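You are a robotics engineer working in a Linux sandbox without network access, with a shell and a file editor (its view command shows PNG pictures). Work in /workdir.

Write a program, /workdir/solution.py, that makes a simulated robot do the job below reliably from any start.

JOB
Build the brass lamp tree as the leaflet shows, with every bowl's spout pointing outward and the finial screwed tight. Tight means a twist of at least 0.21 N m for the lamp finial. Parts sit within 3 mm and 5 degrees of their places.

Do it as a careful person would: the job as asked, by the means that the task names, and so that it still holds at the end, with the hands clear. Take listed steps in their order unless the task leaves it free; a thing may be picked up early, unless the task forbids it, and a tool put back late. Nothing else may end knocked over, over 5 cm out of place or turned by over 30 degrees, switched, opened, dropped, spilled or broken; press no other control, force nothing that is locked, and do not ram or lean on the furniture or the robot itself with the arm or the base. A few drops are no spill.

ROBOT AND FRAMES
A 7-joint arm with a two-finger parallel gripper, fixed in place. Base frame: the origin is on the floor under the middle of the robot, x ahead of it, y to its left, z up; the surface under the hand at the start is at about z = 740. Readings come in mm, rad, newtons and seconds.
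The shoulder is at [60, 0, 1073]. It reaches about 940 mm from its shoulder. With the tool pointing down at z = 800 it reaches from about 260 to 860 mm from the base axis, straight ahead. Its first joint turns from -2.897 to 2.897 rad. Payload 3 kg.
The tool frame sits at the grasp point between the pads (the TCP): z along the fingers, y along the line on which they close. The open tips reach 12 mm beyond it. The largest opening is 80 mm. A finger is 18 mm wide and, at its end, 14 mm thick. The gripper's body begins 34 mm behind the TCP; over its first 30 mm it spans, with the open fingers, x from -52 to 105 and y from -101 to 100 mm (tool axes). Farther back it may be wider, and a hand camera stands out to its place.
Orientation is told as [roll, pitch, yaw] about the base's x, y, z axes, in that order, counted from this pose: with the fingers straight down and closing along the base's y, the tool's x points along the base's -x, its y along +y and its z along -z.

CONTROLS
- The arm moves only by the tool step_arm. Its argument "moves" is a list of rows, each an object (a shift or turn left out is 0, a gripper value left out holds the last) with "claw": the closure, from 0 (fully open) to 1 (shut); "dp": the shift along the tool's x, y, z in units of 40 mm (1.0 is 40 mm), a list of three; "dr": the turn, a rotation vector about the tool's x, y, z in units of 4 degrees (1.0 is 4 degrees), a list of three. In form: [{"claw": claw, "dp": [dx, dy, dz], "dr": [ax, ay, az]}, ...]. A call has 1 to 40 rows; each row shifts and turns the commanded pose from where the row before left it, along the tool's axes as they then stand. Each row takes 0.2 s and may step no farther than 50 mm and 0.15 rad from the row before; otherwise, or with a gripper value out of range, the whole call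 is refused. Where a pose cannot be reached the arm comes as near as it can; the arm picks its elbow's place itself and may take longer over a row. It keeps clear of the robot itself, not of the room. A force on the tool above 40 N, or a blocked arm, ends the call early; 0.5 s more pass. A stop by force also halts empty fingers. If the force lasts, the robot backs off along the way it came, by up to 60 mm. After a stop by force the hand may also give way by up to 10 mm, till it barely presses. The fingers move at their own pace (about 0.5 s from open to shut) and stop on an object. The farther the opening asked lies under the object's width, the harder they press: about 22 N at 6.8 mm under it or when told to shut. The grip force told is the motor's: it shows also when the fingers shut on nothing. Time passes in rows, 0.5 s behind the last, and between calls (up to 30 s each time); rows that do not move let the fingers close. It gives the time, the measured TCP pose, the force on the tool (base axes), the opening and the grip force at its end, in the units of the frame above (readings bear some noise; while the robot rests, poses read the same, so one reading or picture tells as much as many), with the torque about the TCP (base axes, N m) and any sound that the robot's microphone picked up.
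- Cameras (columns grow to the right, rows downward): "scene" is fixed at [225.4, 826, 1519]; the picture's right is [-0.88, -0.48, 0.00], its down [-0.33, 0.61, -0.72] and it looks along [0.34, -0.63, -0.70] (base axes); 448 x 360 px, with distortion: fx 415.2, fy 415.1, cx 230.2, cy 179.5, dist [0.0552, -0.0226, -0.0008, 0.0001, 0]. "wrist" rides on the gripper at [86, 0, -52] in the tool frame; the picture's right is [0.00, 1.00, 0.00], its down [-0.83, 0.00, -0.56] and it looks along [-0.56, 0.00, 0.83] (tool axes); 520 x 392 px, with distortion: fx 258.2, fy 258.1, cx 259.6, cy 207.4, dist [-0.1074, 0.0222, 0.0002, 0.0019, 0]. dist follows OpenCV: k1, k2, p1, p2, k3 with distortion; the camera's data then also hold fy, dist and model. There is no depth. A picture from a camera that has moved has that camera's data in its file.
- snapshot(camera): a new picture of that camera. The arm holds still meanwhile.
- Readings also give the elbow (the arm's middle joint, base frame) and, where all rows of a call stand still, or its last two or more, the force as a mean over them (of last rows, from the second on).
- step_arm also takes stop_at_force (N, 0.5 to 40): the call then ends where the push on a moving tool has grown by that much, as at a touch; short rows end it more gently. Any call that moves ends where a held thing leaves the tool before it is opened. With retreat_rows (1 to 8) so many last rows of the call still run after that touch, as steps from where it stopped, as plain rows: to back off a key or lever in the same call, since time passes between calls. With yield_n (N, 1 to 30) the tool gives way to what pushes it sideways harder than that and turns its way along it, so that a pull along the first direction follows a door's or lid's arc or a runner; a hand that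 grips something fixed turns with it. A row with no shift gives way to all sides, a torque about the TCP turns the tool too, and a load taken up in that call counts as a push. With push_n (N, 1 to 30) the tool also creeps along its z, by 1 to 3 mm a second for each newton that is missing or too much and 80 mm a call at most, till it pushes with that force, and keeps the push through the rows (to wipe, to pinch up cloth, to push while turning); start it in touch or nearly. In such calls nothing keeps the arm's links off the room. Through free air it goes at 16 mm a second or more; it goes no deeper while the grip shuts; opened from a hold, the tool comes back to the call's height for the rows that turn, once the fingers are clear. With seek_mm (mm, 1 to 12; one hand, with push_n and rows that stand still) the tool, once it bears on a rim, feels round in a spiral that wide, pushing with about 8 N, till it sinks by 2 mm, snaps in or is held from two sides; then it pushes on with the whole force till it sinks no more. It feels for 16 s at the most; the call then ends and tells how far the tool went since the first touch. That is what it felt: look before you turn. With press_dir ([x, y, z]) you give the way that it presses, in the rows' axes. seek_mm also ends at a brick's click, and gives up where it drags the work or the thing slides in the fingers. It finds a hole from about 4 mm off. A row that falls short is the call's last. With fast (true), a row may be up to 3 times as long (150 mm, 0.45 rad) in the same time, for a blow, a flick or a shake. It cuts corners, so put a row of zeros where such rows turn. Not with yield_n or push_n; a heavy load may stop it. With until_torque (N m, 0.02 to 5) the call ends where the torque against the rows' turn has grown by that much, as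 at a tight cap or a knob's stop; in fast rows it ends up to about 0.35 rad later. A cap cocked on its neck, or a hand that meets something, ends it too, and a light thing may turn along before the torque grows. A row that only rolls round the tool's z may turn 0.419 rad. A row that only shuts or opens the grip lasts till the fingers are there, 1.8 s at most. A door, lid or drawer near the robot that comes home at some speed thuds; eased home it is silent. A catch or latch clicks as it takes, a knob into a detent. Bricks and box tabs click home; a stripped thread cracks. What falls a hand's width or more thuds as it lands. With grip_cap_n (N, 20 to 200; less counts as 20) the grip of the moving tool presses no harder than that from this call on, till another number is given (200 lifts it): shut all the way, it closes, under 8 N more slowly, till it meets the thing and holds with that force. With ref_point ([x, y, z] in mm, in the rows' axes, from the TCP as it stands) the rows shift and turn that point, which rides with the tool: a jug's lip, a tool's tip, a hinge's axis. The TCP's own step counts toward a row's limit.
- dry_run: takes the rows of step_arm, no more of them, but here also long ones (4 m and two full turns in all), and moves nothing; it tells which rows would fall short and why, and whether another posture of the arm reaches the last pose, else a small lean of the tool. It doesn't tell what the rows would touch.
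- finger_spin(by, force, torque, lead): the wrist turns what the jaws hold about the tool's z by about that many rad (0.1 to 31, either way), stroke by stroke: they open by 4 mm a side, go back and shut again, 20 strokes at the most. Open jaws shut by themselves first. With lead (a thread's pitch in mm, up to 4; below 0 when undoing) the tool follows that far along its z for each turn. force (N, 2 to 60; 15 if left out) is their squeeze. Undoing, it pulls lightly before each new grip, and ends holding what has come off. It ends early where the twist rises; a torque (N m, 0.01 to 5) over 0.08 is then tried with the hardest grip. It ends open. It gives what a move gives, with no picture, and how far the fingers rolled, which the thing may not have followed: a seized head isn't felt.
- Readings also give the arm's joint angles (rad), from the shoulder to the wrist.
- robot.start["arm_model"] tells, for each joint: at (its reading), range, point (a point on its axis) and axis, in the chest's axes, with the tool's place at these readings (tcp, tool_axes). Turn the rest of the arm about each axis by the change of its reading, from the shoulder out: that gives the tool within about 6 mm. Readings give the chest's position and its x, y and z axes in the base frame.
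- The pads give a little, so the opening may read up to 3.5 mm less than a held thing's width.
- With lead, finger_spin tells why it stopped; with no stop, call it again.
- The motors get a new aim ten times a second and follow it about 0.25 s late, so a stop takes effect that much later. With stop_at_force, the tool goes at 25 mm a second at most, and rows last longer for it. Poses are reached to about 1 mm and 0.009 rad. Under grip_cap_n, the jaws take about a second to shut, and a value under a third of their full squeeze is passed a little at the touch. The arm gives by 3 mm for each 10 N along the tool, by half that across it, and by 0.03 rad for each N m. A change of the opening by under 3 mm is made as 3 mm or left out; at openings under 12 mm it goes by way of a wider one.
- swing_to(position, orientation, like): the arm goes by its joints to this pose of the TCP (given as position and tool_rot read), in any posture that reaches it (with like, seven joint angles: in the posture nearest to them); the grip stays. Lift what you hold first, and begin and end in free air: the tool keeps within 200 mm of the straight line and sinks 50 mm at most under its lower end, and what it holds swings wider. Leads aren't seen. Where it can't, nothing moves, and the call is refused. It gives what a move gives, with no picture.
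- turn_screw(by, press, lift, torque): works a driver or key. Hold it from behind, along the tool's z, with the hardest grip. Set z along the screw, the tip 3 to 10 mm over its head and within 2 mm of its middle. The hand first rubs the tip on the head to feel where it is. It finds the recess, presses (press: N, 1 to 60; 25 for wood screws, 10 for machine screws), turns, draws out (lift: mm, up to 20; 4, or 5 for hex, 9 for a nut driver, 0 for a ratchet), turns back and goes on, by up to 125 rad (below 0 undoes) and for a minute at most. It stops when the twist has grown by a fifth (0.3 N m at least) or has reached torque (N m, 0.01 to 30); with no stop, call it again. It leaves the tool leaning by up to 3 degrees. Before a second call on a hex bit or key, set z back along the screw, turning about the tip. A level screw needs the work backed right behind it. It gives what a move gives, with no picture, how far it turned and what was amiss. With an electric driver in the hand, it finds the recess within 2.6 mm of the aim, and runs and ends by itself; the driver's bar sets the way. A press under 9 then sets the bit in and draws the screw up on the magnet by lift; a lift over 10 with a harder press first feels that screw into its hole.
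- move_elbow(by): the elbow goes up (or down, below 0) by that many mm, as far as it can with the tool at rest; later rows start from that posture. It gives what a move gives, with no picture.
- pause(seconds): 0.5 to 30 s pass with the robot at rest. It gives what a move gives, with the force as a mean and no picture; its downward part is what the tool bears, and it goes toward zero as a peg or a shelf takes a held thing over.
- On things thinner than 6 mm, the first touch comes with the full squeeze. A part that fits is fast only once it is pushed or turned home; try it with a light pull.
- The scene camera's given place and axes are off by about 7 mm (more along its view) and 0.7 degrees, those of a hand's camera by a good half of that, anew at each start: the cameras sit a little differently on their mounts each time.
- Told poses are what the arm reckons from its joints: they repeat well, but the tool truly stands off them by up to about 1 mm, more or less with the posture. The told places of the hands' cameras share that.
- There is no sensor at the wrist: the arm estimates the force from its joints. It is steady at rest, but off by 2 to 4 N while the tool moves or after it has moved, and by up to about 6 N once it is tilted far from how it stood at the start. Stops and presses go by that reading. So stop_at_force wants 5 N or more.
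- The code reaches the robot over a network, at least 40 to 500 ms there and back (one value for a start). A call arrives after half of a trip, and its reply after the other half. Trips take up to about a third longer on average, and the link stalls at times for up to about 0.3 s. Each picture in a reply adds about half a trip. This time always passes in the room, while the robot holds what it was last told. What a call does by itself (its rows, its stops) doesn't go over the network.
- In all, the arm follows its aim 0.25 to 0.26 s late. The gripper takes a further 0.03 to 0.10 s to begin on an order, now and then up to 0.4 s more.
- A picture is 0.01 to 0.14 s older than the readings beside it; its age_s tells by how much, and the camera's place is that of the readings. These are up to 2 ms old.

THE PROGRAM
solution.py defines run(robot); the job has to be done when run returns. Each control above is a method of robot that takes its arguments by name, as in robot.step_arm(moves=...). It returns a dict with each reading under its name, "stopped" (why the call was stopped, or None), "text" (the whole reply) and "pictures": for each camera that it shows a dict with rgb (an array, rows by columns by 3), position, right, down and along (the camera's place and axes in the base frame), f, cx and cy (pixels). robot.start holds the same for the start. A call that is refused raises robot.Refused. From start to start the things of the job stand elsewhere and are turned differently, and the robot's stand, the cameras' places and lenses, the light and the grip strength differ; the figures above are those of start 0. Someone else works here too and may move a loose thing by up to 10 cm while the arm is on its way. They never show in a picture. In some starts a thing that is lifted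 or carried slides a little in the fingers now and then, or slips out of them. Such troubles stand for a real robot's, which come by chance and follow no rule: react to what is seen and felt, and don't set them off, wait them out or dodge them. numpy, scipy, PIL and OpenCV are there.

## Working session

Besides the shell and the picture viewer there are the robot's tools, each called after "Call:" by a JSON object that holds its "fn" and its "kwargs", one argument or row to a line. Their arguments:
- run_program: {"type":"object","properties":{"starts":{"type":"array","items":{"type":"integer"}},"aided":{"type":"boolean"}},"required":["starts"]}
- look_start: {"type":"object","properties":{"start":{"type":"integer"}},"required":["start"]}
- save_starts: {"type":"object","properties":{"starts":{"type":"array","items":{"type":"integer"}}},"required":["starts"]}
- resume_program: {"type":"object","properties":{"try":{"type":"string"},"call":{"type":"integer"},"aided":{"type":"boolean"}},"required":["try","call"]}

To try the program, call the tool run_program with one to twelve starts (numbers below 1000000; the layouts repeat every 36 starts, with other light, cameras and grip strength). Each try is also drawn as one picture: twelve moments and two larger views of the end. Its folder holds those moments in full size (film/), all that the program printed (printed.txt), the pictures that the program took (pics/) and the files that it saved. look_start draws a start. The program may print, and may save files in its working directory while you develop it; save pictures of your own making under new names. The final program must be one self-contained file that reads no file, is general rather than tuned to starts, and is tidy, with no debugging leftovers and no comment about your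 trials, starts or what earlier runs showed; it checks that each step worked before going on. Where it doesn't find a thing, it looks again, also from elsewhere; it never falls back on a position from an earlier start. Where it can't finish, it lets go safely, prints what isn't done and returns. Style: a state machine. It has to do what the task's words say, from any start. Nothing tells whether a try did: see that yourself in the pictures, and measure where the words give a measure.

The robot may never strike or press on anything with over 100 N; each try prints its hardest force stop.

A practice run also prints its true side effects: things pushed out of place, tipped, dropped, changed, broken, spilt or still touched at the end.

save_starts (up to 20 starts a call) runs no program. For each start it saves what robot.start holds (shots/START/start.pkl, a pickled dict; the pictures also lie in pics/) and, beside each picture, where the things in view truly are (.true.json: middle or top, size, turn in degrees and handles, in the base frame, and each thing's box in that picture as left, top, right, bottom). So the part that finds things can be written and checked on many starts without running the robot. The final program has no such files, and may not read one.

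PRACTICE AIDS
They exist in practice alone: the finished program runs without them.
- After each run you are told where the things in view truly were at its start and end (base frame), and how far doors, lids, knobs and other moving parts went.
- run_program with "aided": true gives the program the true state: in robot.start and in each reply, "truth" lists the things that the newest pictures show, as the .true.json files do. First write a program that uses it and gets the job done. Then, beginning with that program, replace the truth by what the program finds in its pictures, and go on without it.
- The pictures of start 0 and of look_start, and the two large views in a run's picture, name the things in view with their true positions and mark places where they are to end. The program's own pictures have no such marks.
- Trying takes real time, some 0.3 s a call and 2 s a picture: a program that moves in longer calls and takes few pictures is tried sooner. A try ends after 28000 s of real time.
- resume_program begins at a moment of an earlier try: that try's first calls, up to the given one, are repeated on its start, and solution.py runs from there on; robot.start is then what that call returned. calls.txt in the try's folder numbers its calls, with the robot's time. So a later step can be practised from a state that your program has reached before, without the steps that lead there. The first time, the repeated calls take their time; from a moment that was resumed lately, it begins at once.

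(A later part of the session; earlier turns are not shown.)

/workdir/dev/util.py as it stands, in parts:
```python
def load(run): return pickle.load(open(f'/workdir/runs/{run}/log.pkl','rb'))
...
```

```bash
cd /workdir; cat src/65_scene.py src/66_finding.py
```

```text
# --------------------------------------------------------------------------
# What the program knows about the table and the things on it.
# --------------------------------------------------------------------------
LEAFLET_WIDTH, LEAFLET_LENGTH, LEAFLET_LEAN = 420.0, 297.0, 27 * DEG
# In tiles, as a part of it may lie behind a camera.
LEAFLET_SHAPE = Shape([(cuboid((0, -0.5, 0), (1, -0.3, 0.25)) + [0, across, up]) * [1, LEAFLET_WIDTH, LEAFLET_LENGTH]
                       for across in np.arange(5) / 5 for up in np.arange(4) / 4])


class Part:
    def __init__(self, kind, frame, support=0.0):
        self.kind, self.frame, self.support = kind, frame, support
        self.made_for = self.made = None

    @property
    def middle(self):
        return apply(self.frame, self.kind.shape.middle * EZ)

    @property
    def drawn(self):
        return self.kind.shape, self.frame

    @property
    def upturned(self):
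        return isinstance(self.kind, Bowl) and tilt(self.frame) > 130 * DEG

    def obstacle(self, least=1.5, easy=9.0):
        if self.made_for is None or self.made_for[0] is not self.frame or self.made_for[1] != least:
            self.made_for = self.frame, least
            self.made = Obstacle(apply(self.frame, self.kind.shape.skin()), least, easy)
        return self.made


class Place(typing.NamedTuple):
    frame: np.ndarray       # where a part is to be
    base: Part = None       # the foot or the cross that takes it; None on the table
    entry: float = 0.0      # how far above that the two meet
    cost: float = 0.0


class Scene:
    def __init__(self):
        self.table, self.outline = 740.0, np.zeros((0, 3))
        self.foot = self.leaflet = None
        self.clamped = False                      # whether the finial holds the crosses fast
        self.boards, self.loose, self.built = [], [], []
        self.furniture, self.unknown = [], []     # obstacles that stay; those that haven't been looked at yet

    def furnish(self):
        """Makes the obstacles that stay where they are."""
        self.furniture = [Obstacle.solid(pose(EZ * self.table), (-2e3, -2e3, -100), (2e3, 2e3, 0), 1.8, 6, 5e3)]
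        half = BOARD_SIDE / 2
        self.furniture += [Obstacle.solid(board, (-half, -half, -BOARD_THICKNESS), (half, half, 0), 1.8, 6)
                           for board in self.boards]
        if self.leaflet is not None:
            self.furniture.append(Obstacle.solid(self.leaflet, (0, -LEAFLET_WIDTH / 2, 0),
                                                 (150, LEAFLET_WIDTH / 2, LEAFLET_LENGTH), 7, 35, 12))

    def stand_foot(self, frame):
        """Takes the height of the table and the boards from a pose of the foot."""
        self.foot.frame, self.table = frame, frame[2, 3]
        self.boards = [shifted(board, EZ * (self.table + BOARD_THICKNESS - board[2, 3])) for board in self.boards]
        self.furnish()

    def move_lamp(self, frame):
        """Gives the foot another pose. The parts on it go along."""
        motion = frame @ inverse(self.foot.frame)
        for part in [self.foot, *self.built]:
            part.frame = motion @ part.frame

    def turn_cross(self, cross, frame):
        """Gives a cross on the rod the heading of a pose. Its bowls go along."""
        vector = (heading(frame[:3, 0]) - heading(cross.frame[:3, 0])) * EZ
        for part in self.built:
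            if part is cross or isinstance(part.kind, Bowl) and part.kind.cross is cross.kind:
                part.frame = turned(part.frame, vector, self.foot.frame[:3, 3])

    def all_of(self, kind):
        return [part for part in self.built + self.loose if part.kind is kind]

    def next_kind(self):
        """The kind whose turn it is, or None if all parts are on the lamp."""
        return next((kind for kind in KINDS if sum(part.kind is kind for part in self.built) < kind.count), None)

    def forget(self, part):
        for parts in self.built, self.loose:
            if part in parts:
                parts.remove(part)

    def lamp(self, built=None):
        if self.foot is None:
            return []
        return [part.obstacle(4.0, 16.0) for part in [self.foot, *(self.built if built is None else built)]]

    def obstacles(self, without=(), built=None):
        built = [part for part in (self.built if built is None else built) if part not in without]
        loose = [part.obstacle() for part in self.loose if part not in without]
        return self.furniture + self.unknown + self.lamp(built) + loose

    def drawn(self, without=()):
        """Shapes and poses of what may hide other things in a picture."""
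        things = [part.drawn for part in [self.foot, *self.built, *self.loose] if part and part not in without]
        return things if self.leaflet is None else things + [(LEAFLET_SHAPE, self.leaflet)]

    def ground(self, spots, margin=0.0):
        """Height of the table or the board under some spots."""
        spots = np.asarray(spots, float)
        height = np.full(spots.shape[:-1], self.table)
        for board in self.boards:
            on_board = np.abs(apply(inverse(board), spots)[..., :2]).max(-1) < BOARD_SIDE / 2 + margin
            height = np.where(on_board, board[2, 3], height)
        return height

    def under_lamp(self, spots, margin=0.0):
        """Which spots lie lower than the wide cross, within the reach of its bowls."""
        offsets = spots - self.foot.frame[:3, 3]
        return (offsets[..., 2] < SHOULDER) & (np.linalg.norm(offsets[..., :2], axis=-1) < 150 + margin)

    def blocks(self, found):
        """Obstacles for things that have been sighted but not looked at yet."""
        return [Obstacle.solid(pose([*spot[:2], self.ground(spot, 20)]), (-25, -25, 0), (25, 25, 50), 2, 10)
                for spot, _ in found]

    def bearing(self, spots, kind):
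        """The least and the greatest height at which a part at these spots may have its lowest point."""
        reach = kind.shape.radius
        sunk = PEG if isinstance(kind, Bowl) else 0
        return np.maximum(self.ground(spots, -reach) - sunk, self.table), self.ground(spots, reach / 3)

    def seats(self, kind, built):
        """Where on the lamp a part may go, with the parts 'built' on it."""
        if isinstance(kind, Bowl):
            cross = next(part for part in built if part.kind is kind.cross)
            frames = [cross.frame @ spin(k * np.pi / 2) @ pose((cross.kind.span, 0, kind.seat)) for k in range(4)]
            return [Place(frame, cross, PEG) for frame in frames
                    if all(gap(frame, part.frame)[0] > 20 for part in built)]
        turns = kind.hole_turn + np.arange(4) * np.pi / 2 if isinstance(kind, Cross) else np.arange(0, 360, 15) * DEG
        frames = [self.foot.frame @ pose(EZ * kind.seat) @ spin(angle) for angle in turns]
        if kind is STEM:
            frames += [frame @ pose(2 * kind.shape.middle) @ spin(np.pi, EX) for frame in frames]
        return [Place(frame, self.foot, ROD_TOP - kind.seat) for frame in frames]

    def seat_of(self, part):
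        """The seat that a part on the lamp is in."""
        seats = self.seats(part.kind, [other for other in self.built if other is not part])
        return min(seats, key=lambda seat: gap(seat.frame, part.frame)[0] + gap(seat.frame, part.frame)[1])

    def in_seat(self, part):
        """The pose that a part of the lamp has down in its seat, turned as it is."""
        return self.seat_of(part).frame @ spin(self.turn_of(part) if part.kind.symmetry else 0)

    def is_seated(self, part):
        """Whether a part of the lamp is down in its seat. The finial may be anywhere on its thread."""
        offset = (part.frame - self.seat_of(part).frame)[:3, 3]
        return np.linalg.norm(offset[:2]) < 6 and offset[2] < 3 and abs(part.frame[2, 2]) > np.cos(5 * DEG)

    def turn_of(self, part):
        """By how much a part of the lamp is turned against its seat."""
        return wrap(heading(part.frame[:3, 0]) - heading(self.seat_of(part).frame[:3, 0]))

    def lamp_before(self, kind):
        """The parts that will be on the lamp when a kind's turn comes."""
        built = []
        for earlier in KINDS[:KINDS.index(kind)]:
            built += [Part(earlier, seat.frame) for seat in self.seats(earlier, built)[:earlier.count]]
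        return built

    def free_spots(self, part, shoulder):
        """Some spots of the table with the most room round them, in easy reach."""
        reach, bearing = np.mgrid[330:660:20, -np.pi:np.pi:3 * DEG].reshape(2, -1)
        spots = np.c_[reach * np.cos(bearing), reach * np.sin(bearing), 0 * reach] + [*shoulder[:2], self.table]
        outline = self.outline[:, :2].astype(np.float32)
        rooms = [[cv2.pointPolygonTest(outline, spot.tolist(), True) - 25 for spot in spots[:, :2]]]
        rooms += [obstacle.from_block(spots) for obstacle in self.furniture[1:]]
        radii = {self.foot: 160} | {other: other.kind.shape.radius for other in self.loose if other is not part}
        rooms += [np.linalg.norm((spots - other.middle)[:, :2], axis=1) - radius for other, radius in radii.items()]
        room = np.min(rooms, axis=0) - np.abs(part.kind.shape.points[:, :2]).max()
        worth = np.minimum(room, 80) - np.abs(reach - 470) / 12 - np.linalg.norm(spots - part.middle, axis=1) / 25
        chosen = []
        for k in np.argsort(-worth):
            if room[k] > 8 and len(chosen) < 6 and all(np.linalg.norm(spots[k] - spot) > 70 for spot in chosen):
                chosen.append(spots[k])
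        return chosen


# --------------------------------------------------------------------------
# Finding things: roughly on a chart made of several views, then exactly in close views.
# --------------------------------------------------------------------------
SEEN = 0.33     # the least support of a fit that counts


class Chart:
    """The tints of some views, laid onto a level plane round the robot. Known things are left out."""
    CELL, CELLS = 3.0, 700

    def __init__(self, views, height, known=()):
        self.corner = np.array([-self.CELL * self.CELLS / 2] * 2 + [height])
        sums = np.zeros((len(TINTS) + 1, self.CELLS, self.CELLS), np.float32)
        for view in views:
            weight = view.free(known) * view.steepness ** 4
            seen = view.camera[:3, :3].T @ np.c_[EX * self.CELL, EY * self.CELL, self.corner - view.camera[:3, 3]]
            ahead = seen[2, 0] * np.arange(self.CELLS) + seen[2, 1] * np.arange(self.CELLS)[:, None] + seen[2, 2] > 0
            for total, image in zip(sums, [1, *view.tints.values()]):
                total += cv2.warpPerspective(weight * image, view.lens.matrix @ seen, total.shape,
                                             flags=cv2.INTER_LINEAR | cv2.WARP_INVERSE_MAP) * ahead
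        self.tints = dict(zip(TINTS, sums[1:] / (sums[0] + 0.01)))

    def spot(self, cells):
        return self.corner + np.asarray(cells) @ np.eye(2, 3) * self.CELL

    def area(self, points):
        """1 within the convex hull of some points."""
        cells = cv2.convexHull(((points - self.corner)[:, :2] / self.CELL).astype(np.float32))[:, 0]
        return painted((self.CELLS, self.CELLS), [(cells, 1)])

    def table_outline(self, known):
        """The outline of the cloth that shows, joined to the one known so far."""
        cloth = cv2.morphologyEx((self.tints['cloth'] > 0.5).astype(np.uint8), cv2.MORPH_OPEN, np.ones((5, 5)))
        outlines = cv2.findContours(cloth, cv2.RETR_EXTERNAL, cv2.CHAIN_APPROX_SIMPLE)[0]
        if not outlines:
            raise Trouble('the table is not in sight')
        corners = np.vstack([self.spot(max(outlines, key=cv2.contourArea)[:, 0]), known])
        return corners[ConvexHull(corners[:, :2]).vertices]

    def match(self, image, pattern, angles=(0,)):
        """Where a pattern of (points, weight) patches fits the image best, and the mean weighted value there."""
        half = int(max(np.linalg.norm(points[:, :2], axis=1).max() for points, _ in pattern) / self.CELL) + 1
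        best = -np.inf, None
        for angle in angles:
            patches = [((apply(spin(angle), points)[:, :2] / self.CELL + half).astype(np.float32), weight)
                       for points, weight in pattern]
            kernel = painted((2 * half + 1,) * 2, [(cv2.convexHull(cells)[:, 0], weight) for cells, weight in patches])
            _, score, _, cell = cv2.minMaxLoc(cv2.filter2D(image, -1, kernel / np.abs(kernel).sum()))
            if score > best[0]:
                best = score, shifted(spin(angle), self.spot(cell))
        return best


def find_furniture(scene, views):
    """Enters the table's outline, the foot, the boards and the leaflet into the scene."""
    chart = Chart(views, scene.table + 8)
    scene.outline = chart.table_outline(scene.outline)
    tints, on_table = chart.tints, chart.area(scene.outline)
    score, foot = chart.match((tints['brass'] - tints['cloth'] - tints['wood']) * on_table, [(circle(73, 0), 1)])
    if scene.built:
        find_lamp(scene, views, [foot[:3, 3]])
    elif score < 0.35:
        raise Trouble('the foot is not in sight')
    else:
        scene.foot = Part(FOOT, fit(FOOT_SHAPE, shifted(foot, -8 * EZ), views, (6, 6, 1, 0.1, 0.1, 0.1))[0])

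    half = BOARD_SIDE / 2
    board_shape = Shape([cuboid((-half, -half, -1), (half, half, 0))])
    wood, boards = (tints['wood'] - tints['cloth']) * on_table, []
    while True:
        score, board = chart.match(wood, [(board_shape.points, 1)], np.arange(0, 90, 3) * DEG)
        if score < 0.6:
            break
        wood *= 1 - chart.area(apply(board, board_shape.points))
        board = shifted(board, EZ * (BOARD_THICKNESS - 8))
        boards.append(fit(board_shape, board, views, (6, 6, 0.1, 0.05, 0.05, 3), others=scene.drawn())[0])
    scene.boards = max(boards, scene.boards, key=len)

    half = LEAFLET_WIDTH / 2
    foot_line = [(cuboid((-25, -half - 25, 0), (20, half + 25, 0)), -1), (cuboid((0, -half, 0), (40, half, 0)), 1)]
    angles = heading(scene.foot.middle) + np.arange(-45, 46, 3) * DEG
    score, leaflet = chart.match((tints['grey'] - tints['cloth']) * on_table, foot_line, angles)
    if score > 0.4 and scene.leaflet is None:
        leaflet = shifted(leaflet, -8 * EZ) @ spin(LEAFLET_LEAN, EY)
        scene.leaflet = best_fit(LEAFLET_SHAPE, [leaflet @ pose(EY * aside) for aside in range(-60, 61, 20)], views,
                                 (8, 8, 0.5, 0.1, 0.1, 3), (8, 5, 3, 2), scene.drawn())[0]
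    scene.furnish()


def find_lamp(scene, views, spots=()):
    """Follows the lamp if it has been shifted or turned as a whole, by more than a picture may err or a loose
    cross may turn. Spots are other places where it may stand."""
    foot = scene.foot.frame
    shape = Shape([apply(inverse(foot) @ part.frame, part.kind.shape.points[piece])
                   for part in [scene.foot, *scene.built] for piece in part.kind.shape.pieces])
    frame, support = fit(shape, foot, views, (3, 3, 0.1, 0.02, 0.02, 3), (8, 6, 4, 3, 2, 1.5))
    if support < 0.4:
        guesses = [pose([*spot[:2], scene.table], foot[:3, :3]) @ spin(angle * DEG)
                   for spot in [foot[:3, 3], *spots] for angle in range(-40, 41, 10)]
        moved, better = best_fit(shape, guesses, views, (10, 10, 0.1, 0.02, 0.02, 6), (20, 16, 12, 8, 6, 4, 3, 2, 1.5))
        if better > support + 0.1:
            frame, support = moved, better
    shift, angle = (frame - foot)[:3, 3] * [1, 1, 0], wrap(heading(frame[:3, 0]) - heading(foot[:3, 0]))
    if support > SEEN:
        is_shifted, is_turned = np.linalg.norm(shift) > 2, scene.clamped or abs(angle) > 7 * DEG
        scene.move_lamp(shifted(foot, shift * is_shifted) @ spin(angle * is_turned))
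    return support


def rod_turn(view, foot):
    """By how much the square rod is turned against a pose of the foot, from where its nearest corner shows
    between the two beside it."""
    eye, reach = apply(inverse(foot), view.camera[:3, 3]), 4 * np.sqrt(2)
    across = np.arange(-8, 8, 0.04)
    grid = np.arange(100, 175)[:, None, None] * EZ + across[:, None] * level(heading(eye) + np.pi / 2)
    strip = cv2.remap(view.colour, view.project(apply(foot, grid))[0].astype(np.float32), None, cv2.INTER_CUBIC)
    slope = np.linalg.norm(np.gradient(cv2.GaussianBlur(strip, (0, 0), 4), across, axis=1), axis=2).mean(0)
    left, corner, right = (np.argmax(slope * inside) for inside in (across < -4, np.abs(across) < 2, across > 4))
    aside = (across[corner] - (across[left] + across[right]) / 2) * (1 - reach / np.linalg.norm(eye[:2]))
    return wrap(heading(eye) + np.arcsin(aside / reach) - np.pi / 4, np.pi / 2)


def sightings(scene, views, kinds, searched=()):
    """Spots with metal that no known thing accounts for, each with the kinds of part that it may be."""
    chart = Chart(views, scene.table + 18, scene.drawn())
    open_area = chart.area(scene.outline)
    open_area = cv2.erode(open_area, np.ones((11, 11)))
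    for spot in searched:
        open_area *= 1 - chart.area(spot + circle(25, 0))
    crosses = [kind for kind in kinds if isinstance(kind, Cross)]
    for kind in crosses:
        pattern = [(kind.shape.points[piece], 1) for piece in kind.shape.pieces]
        score, frame = chart.match(chart.tints['brass'] * open_area, pattern, np.arange(0, 90, 5) * DEG)
        if score > 0.22 and all(np.linalg.norm(frame[:3, 3] - spot) > 25 for spot in searched):
            return [(frame[:3, 3], crosses + [kind for kind in kinds if kind.metal == 'brass' and kind not in crosses])]
    found = []
    for metal in ('brass', 'copper'):
        image = chart.tints[metal] * open_area
        suspects = [kind for kind in kinds if kind.metal == metal and kind not in crosses]
        while suspects and len(found) < 24:
            score, frame = chart.match(image, [(circle(20, 0), 0.3), (circle(13, 0), 1)])
            if score < 0.25:
                break
            image *= 1 - chart.area(apply(frame, circle(32, 0)))
            found.append((frame[:3, 3], suspects))
    return found


def evidence(view, metal, known):
    """Above 0 where a view shows this metal, below 0 where it shows something else, 0 where it can't tell."""
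    others = sum(view.tints[name] for name in TINTS if name not in (metal, 'grey'))
    return (view.tints[metal] - others) * view.free(known, 1)


def gain(views, images, shape, frame):
    """The evidence within a shape's silhouettes, in square mm."""
    middle = apply(frame, shape.middle)
    return sum((image * view.silhouette(shape, frame)).sum() * (view.project(middle)[1] / view.lens.focus) ** 2
               for view, image in zip(views, images))


def is_there(scene, views, part):
    """Whether the views show a part's metal where it is thought to be; true too where they can't tell."""
    shown = area = 0
    for view in views:
        inside = view.silhouette(*part.drawn) * view.free(scene.drawn([part]), 1)
        shown, area = shown + (inside * view.tints[part.kind.metal]).sum(), area + inside.sum()
    return area < 150 or shown > 0.3 * area


def rough_poses(scene, kind, views, images, spot, reach=24.0):
    """Each rest of a kind at its best place near a spot of the table, by falling evidence."""
    steps = np.arange(-reach, reach + 1, 2)
    shifts = np.array(list(itertools.product(steps, steps, (0, 6, 11, BOARD_THICKNESS))))
    lowest, highest = scene.bearing(spot + shifts, kind)
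    shifts = shifts[(lowest - 1 < spot[2] + shifts[:, 2]) & (spot[2] + shifts[:, 2] < highest + 1)]
    gains = np.zeros((len(kind.rests), len(shifts)))
    for view, image in zip(views, images):
        centre, depth = view.project(spot + 15 * EZ)
        scale = min(1.0, 0.8 * depth / view.lens.focus)
        moves = np.round((view.project(spot + 15 * EZ + shifts)[0] - centre) * scale).astype(int)
        half, slack = int((kind.shape.radius + 12) * 1.3 * scale * view.lens.focus / depth), np.abs(moves).max()
        to_patch = np.c_[np.eye(2) * scale, half + slack - centre * scale]
        patch = cv2.warpAffine(cv2.GaussianBlur(image, (0, 0), 0.5 / scale), to_patch, (2 * (half + slack) + 1,) * 2)
        for row, rest in zip(gains, kind.rests):
            hulls = view.hulls(kind.shape, shifted(rest, spot))
            template = painted((2 * half + 1,) * 2, [((corners - centre) * scale + half, 1) for corners, _ in hulls])
            sums = cv2.matchTemplate(patch, template, cv2.TM_CCORR)
            row += sums[moves[:, 1] + slack, moves[:, 0] + slack] * (depth / view.lens.focus / scale) ** 2
    return [(gains[k].max(), shifted(kind.rests[k], spot + shifts[gains[k].argmax()]))
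            for k in np.argsort(-gains.max(1))]


def aim_spout(kind, frame, views, spread, known, within):
    """Tries a fitted bowl at other turns about its axis, up to so many degrees, and fits it again at the best."""
    turns = [frame @ spin(roll * DEG) for roll in range(-within, within + 1, 2 if within < 45 else 3)]
    frame = best_fit(kind.shape, turns, views, (0.3, 0.3, 0.3, 0.5, 0.5, 0.5), (2,), known)[0]
    return fit(kind.shape, frame, views, spread, (2, 1.5, 1.5), known)


def settle(scene, kind, guess, views, spread=(4, 4, 4, 10, 10, 10), within=12, without=()):
    """Fits a part that rests on something. One that stands all but upright is taken to be upright."""
    known = scene.drawn(without)
    frame, support = fit(kind.shape, guess, views, spread, (6, 5, 4, 3, 2, 1.5), known)
    if isinstance(kind, Cross) and tilt(frame) > 2 * DEG:
        frame, support = fit(kind.shape, frame, views, spread, (10, 8, 6, 4, 3, 2, 1.5), known)
    if isinstance(kind, Bowl) and within:
        frame, support = aim_spout(kind, frame, views, spread, known, within)
    if tilt(frame) < 8 * DEG:
        upright = turned(frame, np.cross(frame[:3, 2], EZ), apply(frame, kind.shape.middle))
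        upright, also = fit(kind.shape, upright, views, (2, 2, spread[2], 0.02, 0.02, 5), (3, 2, 1.5), known)
        if also > support - 0.04:
            frame, support = upright, also
    if not kind.symmetry and tilt(frame) > 8 * DEG:
        frame = frame @ spin(heading(-frame[2, :2]))
    return Part(kind, frame, support)


def identify(scene, views, spot, kinds):
    """The part that accounts best for what the views show at a spot, or None, and whether it is beyond doubt."""
    metals = {kind.metal for kind in kinds}
    images = {metal: [evidence(view, metal, scene.drawn()) for view in views] for metal in metals}
    spot = np.array([*spot[:2], scene.table])
    guesses = [(value, kind, frame) for kind in kinds
               for value, frame in rough_poses(scene, kind, views, images[kind.metal], spot)]
    guesses.sort(key=lambda guess: -guess[0])
    most, tried = max(guesses[0][0], 300), []
    for value, kind, guess in guesses:
        rivals = [frame for other, frame in tried if other is kind and abs(tilt(frame) - tilt(guess)) < 0.1]
        if value > 0.7 * most and len(rivals) < 4 and all(kind.turned_by(guess, frame) > 30 * DEG for frame in rivals):
            tried.append((kind, guess))

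    def merit(part):
        lowest, highest = scene.bearing(part.middle, part.kind)
        bottom = part.kind.lowest(part.frame)
        afloat = max(bottom - highest, lowest - bottom, 2) - 2
        return part.support + gain(views, images[part.kind.metal], *part.drawn) / most - afloat / 30

    parts = sorted((settle(scene, kind, guess, views, within=0) for kind, guess in tried), key=merit, reverse=True)
    parts = [settle(scene, part.kind, part.frame, views, within=within) for part, within in zip(parts, (180, 20, 20))]
    parts.sort(key=merit, reverse=True)
    if not parts or parts[0].support < 0.3:
        return None, False
    best = parts[0]
    rivals = [merit(part) for part in parts
              if part.kind is not best.kind or best.kind.turned_by(part.frame, best.frame) > 15 * DEG]
    return best, best.support > 0.45 and (best.kind is STEM or merit(best) > max(rivals, default=0) + 0.08)


def find_in_fingers(kind, grip, view, sag):
    """The pose of a held part and its support. It keeps close to the grip, and sags by about so many mm at most,
    unless the picture is clearly better explained by its having slid or turned."""
    guess, axes = view.tool @ grip, view.tool[:3, :3]
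    frame, support = fit(kind.shape, guess, [view], (0.7, 0.7, sag, 1, 1, 1.5), (5, 4, 3, 2, 1.5))
    down = -up_the_pads(view.tool)
    guesses = [shifted(view.tool @ spin(pitch * DEG, EY) @ grip, down * slide + np.cross(down, axes[:, 1]) * aside)
               for slide, aside, pitch in itertools.product((0, 5, 10), (-5, 0, 5), (-20, 0, 20))]
    guesses += [view.tool @ spin(twist * DEG) @ grip for twist in (-30, -15, 15, 30)]
    moved, better = best_fit(kind.shape, guesses, [view], (2, 1, 2, 3, 8, 5), (8, 6, 4, 3, 2, 1.5), (), axes)
    if better > max(support + 0.08, 0.42):
        frame, support = moved, better
    if isinstance(kind, Bowl) and unit(apply(inverse(frame), view.camera[:3, 3]) - 25 * EZ)[2] > np.sin(50 * DEG):
        turned_frame, better = aim_spout(kind, frame, [view], (0.3, 0.3, 0.3, 0.5, 0.5, 3), (), 20)
        if better > support + 0.01:
            frame, support = turned_frame, better
    return frame, support


def find_rod(scene, foot, views, held=()):
    """The pose of the foot that puts its rod where the views show it, and its support. When only the rod's tip
    is left to see, the cross under it tells how far away it is."""
    guess, spread, least = foot.frame, 1.5, 0
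    for cross in [part for part in scene.built if part.kind is NARROW]:
        frame, least = find_cross(scene, cross, views, held)
        guess, spread = shifted(guess, (frame - cross.frame)[:3, 3] * [1, 1, 0]), 0.5
    bottom = max([SHOULDER] + [part.kind.seat + part.kind.shape.points[:, 2].max() for part in scene.built])
    frame, support = fit(rod_shape(bottom), guess, views, (spread, spread, 0.3, 0.02, 0.02, 0.02), (6, 5, 4, 3, 2, 1.5),
                         [*scene.drawn([foot]), *held])
    return (frame, support) if support > SEEN else (guess, max(support, least))


def find_cross(scene, cross, views, held=()):
    """The pose of a cross that lies on its seat, and its support."""
    fits = [fit(cross.kind.shape, scene.in_seat(cross) @ spin(angle * DEG), views, (1, 1, 0.3, 0.2, 0.2, 2),
                (8, 6, 4, 3, 2, 1.5), [*scene.drawn([cross]), *held]) for angle in (0, -4, 4)]
    return max(fits, key=lambda result: result[1] + 0.05 * (result is fits[0]))


def find_on_lamp(scene, part, views):
    """Brings the pose of a part on the lamp up to date, and tells whether the views show it there."""
    kind, known, spread = part.kind, scene.drawn([part]), (2, 2, 0.3, 0.5, 0.5, 3)
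    if isinstance(kind, Cross):
        frame, support = find_cross(scene, part, views)
    else:
        depths = np.arange(0, FINIAL.seat - FINIAL_HOME + 1, 1.5) if kind is FINIAL else [0]
        guesses = [shifted(scene.in_seat(part), -depth * EZ) for depth in depths]
        frame, support = best_fit(kind.shape, guesses, views, spread, (10, 8, 6, 4, 3, 2, 1.5), known)
    if isinstance(kind, Bowl):
        frame, support = aim_spout(kind, frame, views, spread, known, 12 if support > 0.45 else 180)
    if support < 0.45:
        raised = [shifted(frame, height * EZ) for height in np.arange(3, scene.seat_of(part).entry + 3, 4)]
        stuck, better = best_fit(kind.shape, raised, views, (2, 2, 2, 5, 5, 5), (8, 6, 4, 3, 2, 1.5), known)
        if better > max(support + 0.12, 0.42):
            frame, support = stuck, better
    if support > SEEN:
        part.frame, part.support = frame, support
        if scene.is_seated(part) and kind is not FINIAL:
            part.frame = scene.in_seat(part)
    return support > SEEN
```

```bash
cd /workdir; cat dev/score.py dev/e032.txt dev/dbg.py dev/mkd.sh; ls runs | tail -20
```

```text
# usage: score.py FILE ; lines: start | foot x y yaw | 4 brass x y z yaw | 4 copper | wide | stem | narrow | finial
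import sys,numpy as np
w=lambda a,p=360:(a+p/2)%p-p/2
for line in open(sys.argv[1]):
    if not line.strip(): continue
    s,*g=[x.split() for x in line.split('|')]; g=[np.array(x,float) for x in g]
    fx,fy,fa=g[0]; P=[];A=[]
    for bowls,r,z,off in ((g[1],91.6,845,0),(g[2],63.2,921,45)):
        ks=set()
        for x,y,zz,a in bowls.reshape(4,4):
            k=round((np.degrees(np.arctan2(y-fy,x-fx))-fa-off)/90); ks.add(k%4); d=fa+off+90*k
            P.append(np.linalg.norm([x-fx-r*np.cos(np.radians(d)),y-fy-r*np.sin(np.radians(d)),zz-z])); A.append(abs(w(a-90-d)))
        assert len(ks)==4
    for (x,y,zz,a),z,off in zip(g[3:],(843,881,918,956),(0,None,45,None)):
        P.append(np.linalg.norm([x-fx,y-fy,zz-z]))
        if off is not None: A.append(abs(w(a-fa-off,90)))
    print(s[0],'worst %.1f mm, %.0f deg'%(max(P),max(A)),'OK' if max(P)<=3 and max(A)<=5 else 'OUT')
216|732 121 177|640 127 845 -95 727 29 845 -4 824 115 845 86 737 213 845 177|779 164 921 133 690 169 921 -140 774 74 921 41 685 79 921 -47|732 121 843 -3|732 122 881 89|732 121 918 -48|732 121 956 -84
217|614 32 83|626 124 845 173 523 45 845 -98 601 -59 845 -8 705 20 845 82|564 -6 921 -53 576 83 921 -142 664 70 921 128 653 -18 921 38|614 33 843 -98|614 33 881 -6|614 32 918 127|614 32 956 -65
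218|580 -423 44|515 -487 845 -45 645 -488 845 44 516 -357 845 -136 646 -358 845 135|517 -421 921 -93 643 -424 921 89 579 -486 921 -3 581 -359 921 180|580 -423 843 134|580 -423 881 -16|580 -423 918 -91|580 -423 956 -160
220|674 136 170|689 227 845 173 583 152 845 -97 659 46 845 -9 765 121 845 81|726 172 921 127 710 84 921 36 638 188 921 -145 622 100 921 -55|674 136 843 80|674 137 881 -153|674 136 918 -55|674 136 956 -56
221|631 -347 42|700 -286 845 132 692 -416 845 41 563 -408 845 -48 571 -278 845 -139|634 -284 921 178 628 -410 921 -3 568 -343 921 -93 694 -350 921 88|631 -347 843 131|631 -347 881 56|631 -347 918 177|631 -347 956 142
225|569 81 -175|564 172 845 -176 662 86 845 95 575 -11 845 3 478 75 845 -87|610 129 921 141 529 33 921 -41 521 122 921 -131 618 40 921 50|570 80 843 -177|569 80 881 -40|569 81 918 -40|569 81 956 -19
228|604 94 100|589 184 845 -171 514 78 845 -80 695 109 845 99 620 3 845 10|656 57 921 54 568 42 921 -35 553 130 921 -125 641 146 921 147|605 94 843 10|604 93 881 80|604 94 918 -35|604 94 956 -11
229|608 63 22|573 149 845 -158 522 29 845 -69 642 -22 845 22 693 98 845 110|582 6 921 -23 666 38 921 66 633 121 921 157 550 89 921 -115|608 63 843 112|608 63 881 101|608 63 918 66|608 63 956 -76
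241|605 -377 30|559 -298 845 -149 526 -424 845 -60 684 -331 845 121 651 -457 845 29|589 -438 921 -14 666 -393 921 76 544 -362 921 -104 620 -316 921 166|605 -377 843 30|605 -377 881 -138|605 -377 918 76|605 -377 956 -102
243|630 108 169|720 90 845 79 647 198 845 170 612 18 845 -12 539 126 845 -100|664 55 921 34 595 161 921 -146 577 74 921 -58 683 143 921 123|630 108 843 79|629 108 881 158|630 108 918 -57|630 108 956 -44
247|671 178 -51|729 107 845 40 742 237 845 129 600 120 845 -51 612 249 845 -139|665 115 921 -6 676 241 921 175 734 172 921 86 608 184 921 -96|671 178 843 129|671 178 881 40|671 178 918 175|671 178 956 -53
249|718 147 -81|706 238 845 -173 628 134 845 -82 732 56 845 8 810 160 845 98|668 186 921 -127 769 109 921 52 757 198 921 143 680 97 921 -36|719 147 843 -82|718 148 881 -132|718 148 918 53|718 147 956 -86
# ---- logging harness
import pickle,time,traceback
np.set_printoptions(suppress=True,linewidth=200,precision=1)
def say(*a): print(*a,file=open('log.txt','a'))
def ps(T): return '[%.1f %.1f %.1f y%.1f t%.1f@%.0f]'%(*T[:3,3],heading(T[:3,0])/DEG,tilt(T)/DEG,heading(T[:3,2])/DEG)
def dps(A,B): return 'd%s r%s'%((A[:3,3]-B[:3,3]).round(1),(turn_vector(A[:3,:3]@B[:3,:3].T)/DEG).round(1))
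def ts(T): return 'L%d/%d'%(np.arccos(min(1,-T[2,2]))/DEG*np.sign(T[2,0]+1e-6),abs(np.arcsin(T[2,1]))/DEG)
class G: pics=0; calls=0; clock=0; B=None; state=''; hist=[]
class Spy:
    def __init__(s,r): s.r=r; s.start=r.start; s.Refused=r.Refused
    def __getattr__(s,n):
        f=getattr(s.r,n)
        def call(**k):
            G.calls+=1
            try: r=f(**k)
            except s.Refused as e: say('     refused',n,str(e)[:90]); raise
            if n=='snapshot':
                B=G.B; G.pics+=1
                d=dict(pic=r['pictures']['wrist'],tool=B.arm.tool,width=B.arm.width,mount=B.arm.lens.mount,white=B.arm.lens.white,state=G.state,truth=r.get('truth'),held=B.pilot.held and (B.pilot.held.kind.name,B.pilot.grip),scene=dump(B))
                pickle.dump(d,open('v%03d.pkl'%G.pics,'wb')); G.truth=r.get('truth')
            else:
                G.clock=r['clock']; G.last=r
                if r['stopped']: say('     STOP',n,'c%d'%G.calls,r['stopped'].replace('the force on the tool changed by as much as was asked','touch').split(';')[0][:90],r['wrist_force'])
                for key in r:
                    if key not in s.start and key not in('truth','pictures','fingers rolled','strokes') and 'mean' not in key and 'joints allow' not in key and not key.startswith('stopped'): say('     ',key,':',str(r[key])[:200])
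                if n=='finger_spin': say('     SPIN',k,r['stopped'],r.get('fingers rolled'),r.get('strokes'),r['position'],r['clock'])
            return r
        return call
def dump(B):
    sc=B.scene; return dict(outline=sc.outline,foot=sc.foot and sc.foot.frame,boards=sc.boards,leaflet=sc.leaflet,table=sc.table,loose=[(p.kind.name,p.frame) for p in sc.loose],built=[(p.kind.name,p.frame) for p in sc.built],start={k:v for k,v in B.arm.robot.start.items() if k not in('pictures','truth')})
def _state(name):
    f=getattr(Builder,name)
    def g(s):
        G.state=name; t0=time.process_time(); n0=G.pics; c0=G.calls; L0=list(s.scene.loose)
        if name=='choose': pickle.dump(dict(dump(s),mount=s.arm.lens.mount,white=s.arm.lens.white,ahead=s.ahead,tight=s.tight,inspected=s.inspected,claw=s.arm.claw),open('state_%d.pkl'%G.calls,'wb'))
        try: nxt=f(s)
        except BaseException as e:
            say('%4d c%d %s !! %r'%(G.clock,c0,name,e))
            if not isinstance(e,(Trouble,GiveUp)): say(traceback.format_exc())
            raise
        x=''; m=s.move
        if name=='examine': x=' '.join('%s %s s%.2f'%(p.kind.name,ps(p.frame),p.support) for p in s.scene.loose if p not in L0) or '-'
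        if name=='sight_foot': x=ps(s.scene.foot.frame)
        if nxt and nxt.__name__=='pick': x+=' %s %s cost %.1f %s w%d own %.1f to %s'%(m.part.kind.name,ps(m.part.frame),m.cost,ts(m.part.frame@m.hold.tool),m.hold.width,m.hold.cost,'lamp' if m.places[0].base else 'table')
        if name=='pick': x+=' w %.1f F%.0f'%(s.arm.width,G.last['gripper_force'])
        if name=='carry': x=' %s %s slide %d cost %.1f'%(ps(s.place.frame),ts(s.tool_at(0)),s.slide,s.place.cost)
        if name=='aim': x=' %s'%ps(s.place.frame)
        if name=='lower' and s.pilot.held: x=' short %.1f F %s'%(s.short_by(),G.last['wrist_force'])
        say('%4d c%d %s v%s cpu%.0f'%(G.clock,c0,name,'%d-%d'%(n0+1,G.pics) if G.pics>n0 else '',time.process_time()-t0),x); G.hist.append(name)
        if DEV_STOP and DEV_STOP(s,name): return None
        return nxt
    g.__name__=name; setattr(Builder,name,g)
for _n in 'calibrate survey sight_foot examine choose pick carry aim lower adjust release check_table check_lamp inspect check_finial screw finish recover'.split(): _state(_n)
_fif=find_in_fingers
def find_in_fingers(kind,grip,view,sag):
    f,s=_fif(kind,grip,view,sag); m=pose(kind.shape.middle); say('       feel v%d'%G.pics,dps(f@m,view.tool@grip@m),'s%.2f'%s); return f,s
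_settle=settle
def settle(scene,kind,guess,views,*a,**k):
    p=_settle(scene,kind,guess,views,*a,**k)
    if G.state!='examine': say('       settle v%d'%G.pics,kind.name,dps(p.frame,guess),'s%.2f'%p.support)
    return p
def _base(f):
    def g(scene,part,views,held=()):
        r=f(scene,part,views,held)
        if G.state=='aim' or r[1]<0.4: say('       base v%d'%G.pics,part.kind.name,dps(r[0],part.frame),'s%.2f'%r[1])
        return r
    return g
find_rod,find_cross=_base(find_rod),_base(find_cross)
_fol=find_on_lamp
def find_on_lamp(scene,part,views):
    G.sup=0; r=_fol(scene,part,views); st=scene.seat_of(part)
    say('       lamp v%d'%G.pics,part.kind.name,r,(part.frame-st.frame)[:3,3].round(1),'t%.1f y%.1f'%(tilt(part.frame)/DEG,scene.turn_of(part)/DEG),'x%.1f'%(scene.turn_of(st.base)/DEG) if st.base is not scene.foot else '','s%.2f'%fit(part.kind.shape,part.frame,views,(.05,)*6,(1.5,),scene.drawn([part]))[1]); return r
_fl=find_lamp
def find_lamp(scene,views,spots=()):
    f=scene.foot.frame; r=_fl(scene,views,spots); say('       whole v%d'%G.pics,dps(scene.foot.frame,f),'s%.2f'%r); return r
_rt=rod_turn
def rod_turn(v,f):
    r=_rt(v,f); say('       rod %.1f'%(r/DEG)); return r
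import os
RESUME=None
DEV_STOP=lambda s,name: G.clock>3300
def run(robot):
    t0=time.time(); G.B=restore(robot) if RESUME else Builder(Spy(robot)); G.B.run(); say('END clock',G.clock,'real',round(time.time()-t0),'pics',G.pics,'calls',G.calls)
    c=collections.Counter(G.hist); print('clock %d'%G.clock,{k:c[k] for k in('survey','examine','pick','adjust','recover')})
def prep(robot):
    s=dict(robot.pause(seconds=0.5)); s['pictures']=robot.snapshot(camera='wrist')['pictures']
    try: s['arm_model']=pickle.load(open('/workdir/runs/015_start4/v001.pkl','rb'))['scene']['start']['arm_model']
    except Exception as e: print('no file',e); s['arm_model']=MODEL
    robot.start=s
MODEL={'at': [0.49655, -0.35168, 0.03229, 2.42863, 0.01257, 1.06448, 0.52028], 'range': [[-2.86234, 2.86234], [-1.72788, 1.72788], [-2.86234, 2.86234], [0.10472, 3.03687], [-2.86234, 2.86234], [-0.57596, 3.12414], [-3.64774, 2.07694]], 'point': [[60.0, 0.0, 0.0], [60.0, 0.0, 0.0], [-35.7, -51.9, 296.7], [31.1, -12.6, 325.1], [356.6, 175.3, 211.0], [356.6, 175.3, 211.0], [432.9, 219.0, 104.0]], 'axis': [[0.0, 0.0, 1.0], [-0.4764, 0.8792, 0.0], [-0.3029, -0.1641, 0.9388], [-0.5028, 0.8643, -0.0111], [0.7587, 0.4351, -0.4848], [-0.4976, 0.8674, -0.0001], [0.0002, -0.0001, -1.0]], 'slides': [False, False, False, False, False, False, False], 'tcp': [432.9, 219.0, 4.0], 'tool_axes': [[-1.0, -0.0005, -0.0002], [-0.0005, 1.0, -0.0001], [0.0002, -0.0001, -1.0]]}
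def restore(robot):
    d=pickle.load(open('/workdir/runs/%s/state_%d.pkl'%RESUME,'rb')); prep(robot); G.calls=RESUME[1]+2
    robot.start['pictures']['scene']=dict(position=np.array([0,0,1500.]),along=np.array([.5,0,-.7]))
    B=G.B=Builder(Spy(robot)); s=B.scene; KN={k.name:k for k in KINDS}
    B.ahead,B.tight,B.inspected,B.arm.claw,B.arm.lens.mount,B.arm.lens.white=d['ahead'],d['tight'],d['inspected'],d['claw'],d['mount'],d['white']
    s.outline,s.boards,s.leaflet,s.table=d['outline'],d['boards'],d['leaflet'],d['table']; s.foot=Part(FOOT,d['foot'],1)
    s.loose=[Part(KN[n],f) for n,f in d['loose']]; s.built=[Part(KN[n],f) for n,f in d['built']]; s.furnish()
    B.finger_views=[B.arm.look()]; B.calibrate=B.choose; return B
#!/bin/bash
cd /workdir; cat src/*.py dev/dbg.py $1 > solution.py; python -m pyflakes solution.py 2>/dev/null | grep -v redefinition; python -c "import solution"
031_start129
031_start133
031_start138
031_start139
031_start140
031_start143
031_start161
031_start171
032_start216
032_start217
032_start218
032_start220
032_start221
032_start225
032_start228
032_start229
032_start241
032_start243
032_start247
032_start249
```

```bash
cd /workdir/dev; python - <<'E'
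import pickle
d=pickle.load(open('../runs/030_start'+__import__('glob').glob('../runs/030_*')[0].split('start')[1]+'/v020.pkl','rb'))
print(d['state']); t=d['truth']; print(t[:2] if isinstance(t,list) else t)
E
for d in ../runs/029_* ../runs/030_* ../runs/032_*; do echo $(basename $d) $(grep -h " rod " $d/log.txt | awk '{print $2}' | head -12) '|' $(grep -h "sight_foot" $d/log.txt | grep -o "y-\?[0-9.]*" | tail -1); done; cat util.py | head -50
```

```text
examine
[{'name': 'lamp tree foot', 'centre': [745.0, 106.0, 842.0], 'size': [146.0, 146.0, 204.0], 'yaw': -30.0, 'tilt': 0, 'foot_top_z': [740.0, 944.0]}, {'name': 'brass lamp bowl', 'centre': [619.0, 412.0, 759.0], 'size': [42.0, 50.0, 27.0], 'yaw': -103.0, 'tilt': 0, 'foot_top_z': [746.0, 773.0]}]
029_start105 -0.3 -1.1 -2.7 -1.3 | y96.5
029_start106 1.6 2.8 2.4 2.5 -1.4 -1.0 -0.7 -0.8 | y72.2
029_start75 -1.3 -1.4 -1.3 -1.9 | y21.6
029_start79 -0.9 -1.9 -1.0 -1.1 | y38.8
029_start80 -1.3 2.4 -1.0 -0.0 | y71.1
029_start83 -0.4 0.0 -0.3 1.3 -1.1 0.3 -0.3 -1.1 | y81.1
029_start86 1.1 -1.9 -1.0 0.3 | y27.0
029_start87 -0.3 -0.5 1.0 -0.2 | y74.2
029_start88 -0.5 -0.4 -0.1 1.4 | y61.0
029_start94 -0.7 0.3 -0.4 0.9 | y72.1
029_start97 -0.8 -0.5 -0.3 -0.1 | y30.6
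029_start99 -0.8 -1.2 -1.1 -2.6 | y78.9
030_start114 2.9 2.8 1.8 4.0 0.1 -0.3 0.3 0.4 2.6 3.0 3.2 4.4 | y48.2
030_start118 4.4 4.0 5.1 7.4 -1.7 -2.8 1.1 -0.3 4.7 6.3 6.4 7.0 | y90.4
030_start125 0.2 0.8 -0.0 1.6 0.0 -0.8 -0.7 -0.8 -0.4 -0.3 -1.2 -1.4 | y-0.4
030_start126 -0.5 0.1 0.2 -0.5 | y59.4
030_start127 -2.1 -2.5 -2.2 -1.2 4.3 -1.0 -0.8 1.9 | y19.3
030_start128 -1.3 -1.1 -0.2 -0.4 | y83.5
030_start131 -0.4 0.0 0.1 -0.0 | y-10.4
030_start132 6.8 4.8 6.6 6.3 -1.9 -1.1 -1.3 -0.6 | y49.8
030_start134 -0.0 0.4 1.2 -0.3 | y69.7
030_start135 -1.0 -1.8 -0.6 -0.1 | y79.5
030_start136 -1.8 -2.1 -2.2 -0.3 | y-1.8
030_start137 0.3 -0.2 -1.9 0.5 | y25.8
032_start216 -1.2 -1.9 -1.2 -2.0 | y87.3
032_start217 1.6 1.9 0.4 1.9 -0.2 0.6 0.5 1.0 | y83.7
032_start218 0.6 -0.3 0.0 -2.3 -0.0 -0.7 1.7 0.9 | y45.2
032_start220 -0.3 0.4 0.6 1.5 | y81.6
032_start221 3.1 2.6 3.2 3.1 -0.2 -0.7 -0.4 -1.5 | y42.2
032_start225 -1.1 -2.0 -0.3 -1.4 | y4.5
032_start228 0.3 0.1 0.7 -0.1 0.6 -0.3 -1.0 -0.1 | y100.6
032_start229 0.1 0.3 -0.8 -0.4 | y22.4
032_start241 -1.4 -1.6 -1.6 -1.3 -2.2 -2.2 -2.7 -0.3 1.1 0.0 0.3 0.5 | y30.7
032_start243 0.7 0.3 1.0 2.6 | y-10.5
032_start247 0.0 0.1 -0.5 0.3 | y39.6
032_start249 -0.7 -1.7 -0.3 -0.8 | y8.5
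def load(run): return pickle.load(open(f'/workdir/runs/{run}/log.pkl','rb'))
def tool_of(e): return pose(e['position'],Rotation.from_euler('xyz',e['tool_rot']).as_matrix()@np.diag([-1.,1,-1]))
def view_of(lens,e):
    v=View(lens,e['pictures']['wrist'],tool_of(e),e['grip_width']); v.e=e; return v
def draw(v,items,S=3,margin=12,crop=True,others=()):
    im=cv2.resize((255*(v.rgb[:,:,::-1]/255)**0.8).astype(np.uint8),None,fx=S,fy=S,interpolation=cv2.INTER_CUBIC); U=[np.zeros((0,2))]
    for sh,T in items:
        u=v.project(apply(T,v.outline(sh,T,v.depths(others) if others else None)[0]))[0]; U.append(u)
        for p in u: cv2.circle(im,tuple(np.round(((p+0.5)*S-0.5)*8).astype(int)),7,(0,255,0),-1,cv2.LINE_AA,3)
    U=np.vstack(U)
    if crop and len(U):
        lo=np.maximum((U.min(0)-margin)*S,0).astype(int); hi=((U.max(0)+margin)*S).astype(int); im=im[lo[1]:hi[1],lo[0]:hi[0]]
    return im
def sheet(ims,cols,size,name='/workdir/v/a.png'):
    o=[]
    for i in ims:
        k=min(size[0]/i.shape[1],size[1]/i.shape[0]); i=cv2.resize(i,None,fx=k,fy=k,interpolation=cv2.INTER_AREA if k<1 else cv2.INTER_CUBIC)[:size[1],:size[0]]
        o.append(cv2.copyMakeBorder(i,0,size[1]-i.shape[0],0,size[0]-i.shape[1],0))
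    while len(o)%cols: o.append(np.zeros_like(o[0]))
    cv2.imwrite(name,np.vstack([np.hstack(o[i:i+cols]) for i in range(0,len(o),cols)]))
def ps(T):
    z=T[:3,2]; return '[%.1f %.1f %.1f yaw %.1f tilt %.1f@%.0f]'%(*T[:3,3],heading(T[:3,0])/DEG,tilt(T)/DEG,heading(z)/DEG)
def dps(A,B):
    return 'd%s r%s'%((A[:3,3]-B[:3,3]).round(1),(turn_vector(A[:3,:3]@B[:3,:3].T)/DEG).round(1))
_L={}
def vload(run,n):
    d=pickle.load(open(f'/workdir/runs/{run}/v%03d.pkl'%n,'rb'))
    if run not in _L: _L[run]=Lens(d['pic'])
    lens=copy.copy(_L[run]); lens.mount,lens.white=d['mount'],d['white']
    v=View(lens,d['pic'],d['tool'],d['width']); v.d=d; return v
KN={k.name:k for k in KINDS}
TN={'wide cross':'wide lamp cross','narrow cross':'narrow lamp cross','stem':'lamp stem','finial':'lamp finial','brass bowl':'brass lamp bowl','copper bowl':'copper lamp bowl'}
def scene_of(d):
    s=Scene(); s.outline,s.boards,s.leaflet,s.table=d['outline'],d['boards'],d['leaflet'],d['table']
    s.foot=Part(FOOT,d['foot']) if d['foot'] is not None else None
    s.loose=[Part(KN[n],f) for n,f in d['loose']]; s.built=[Part(KN[n],f) for n,f in d['built']]; s.furnish(); return s
def centre(kind,T):
    p=kind.shape.points; return apply(T,(p.min(0)+p.max(0))/2)
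def true_of(truth,kind,T):
    c=centre(kind,T); ts=[t for t in truth or [] if t['name']==TN[kind.name]]
    if not ts: return None
    t=min(ts,key=lambda t:np.linalg.norm(np.array(t['centre'])-c))
    return t if np.linalg.norm(np.array(t['centre'])-c)<25 else None
def terr(truth,kind,T):
    t=true_of(truth,kind,T)
    if t is None: return None
    per=90 if isinstance(kind,Cross) else 360
    return centre(kind,T)-t['centre'], wrap(heading(T[:3,0])/DEG-(t['yaw']-90),per) if kind.symmetry else 0, tilt(T)/DEG, t.get('tilt',0)
def pics_of(run):
    import glob; return sorted(int(f[-7:-4]) for f in glob.glob(f'/workdir/runs/{run}/v[0-9][0-9][0-9].pkl'))
```

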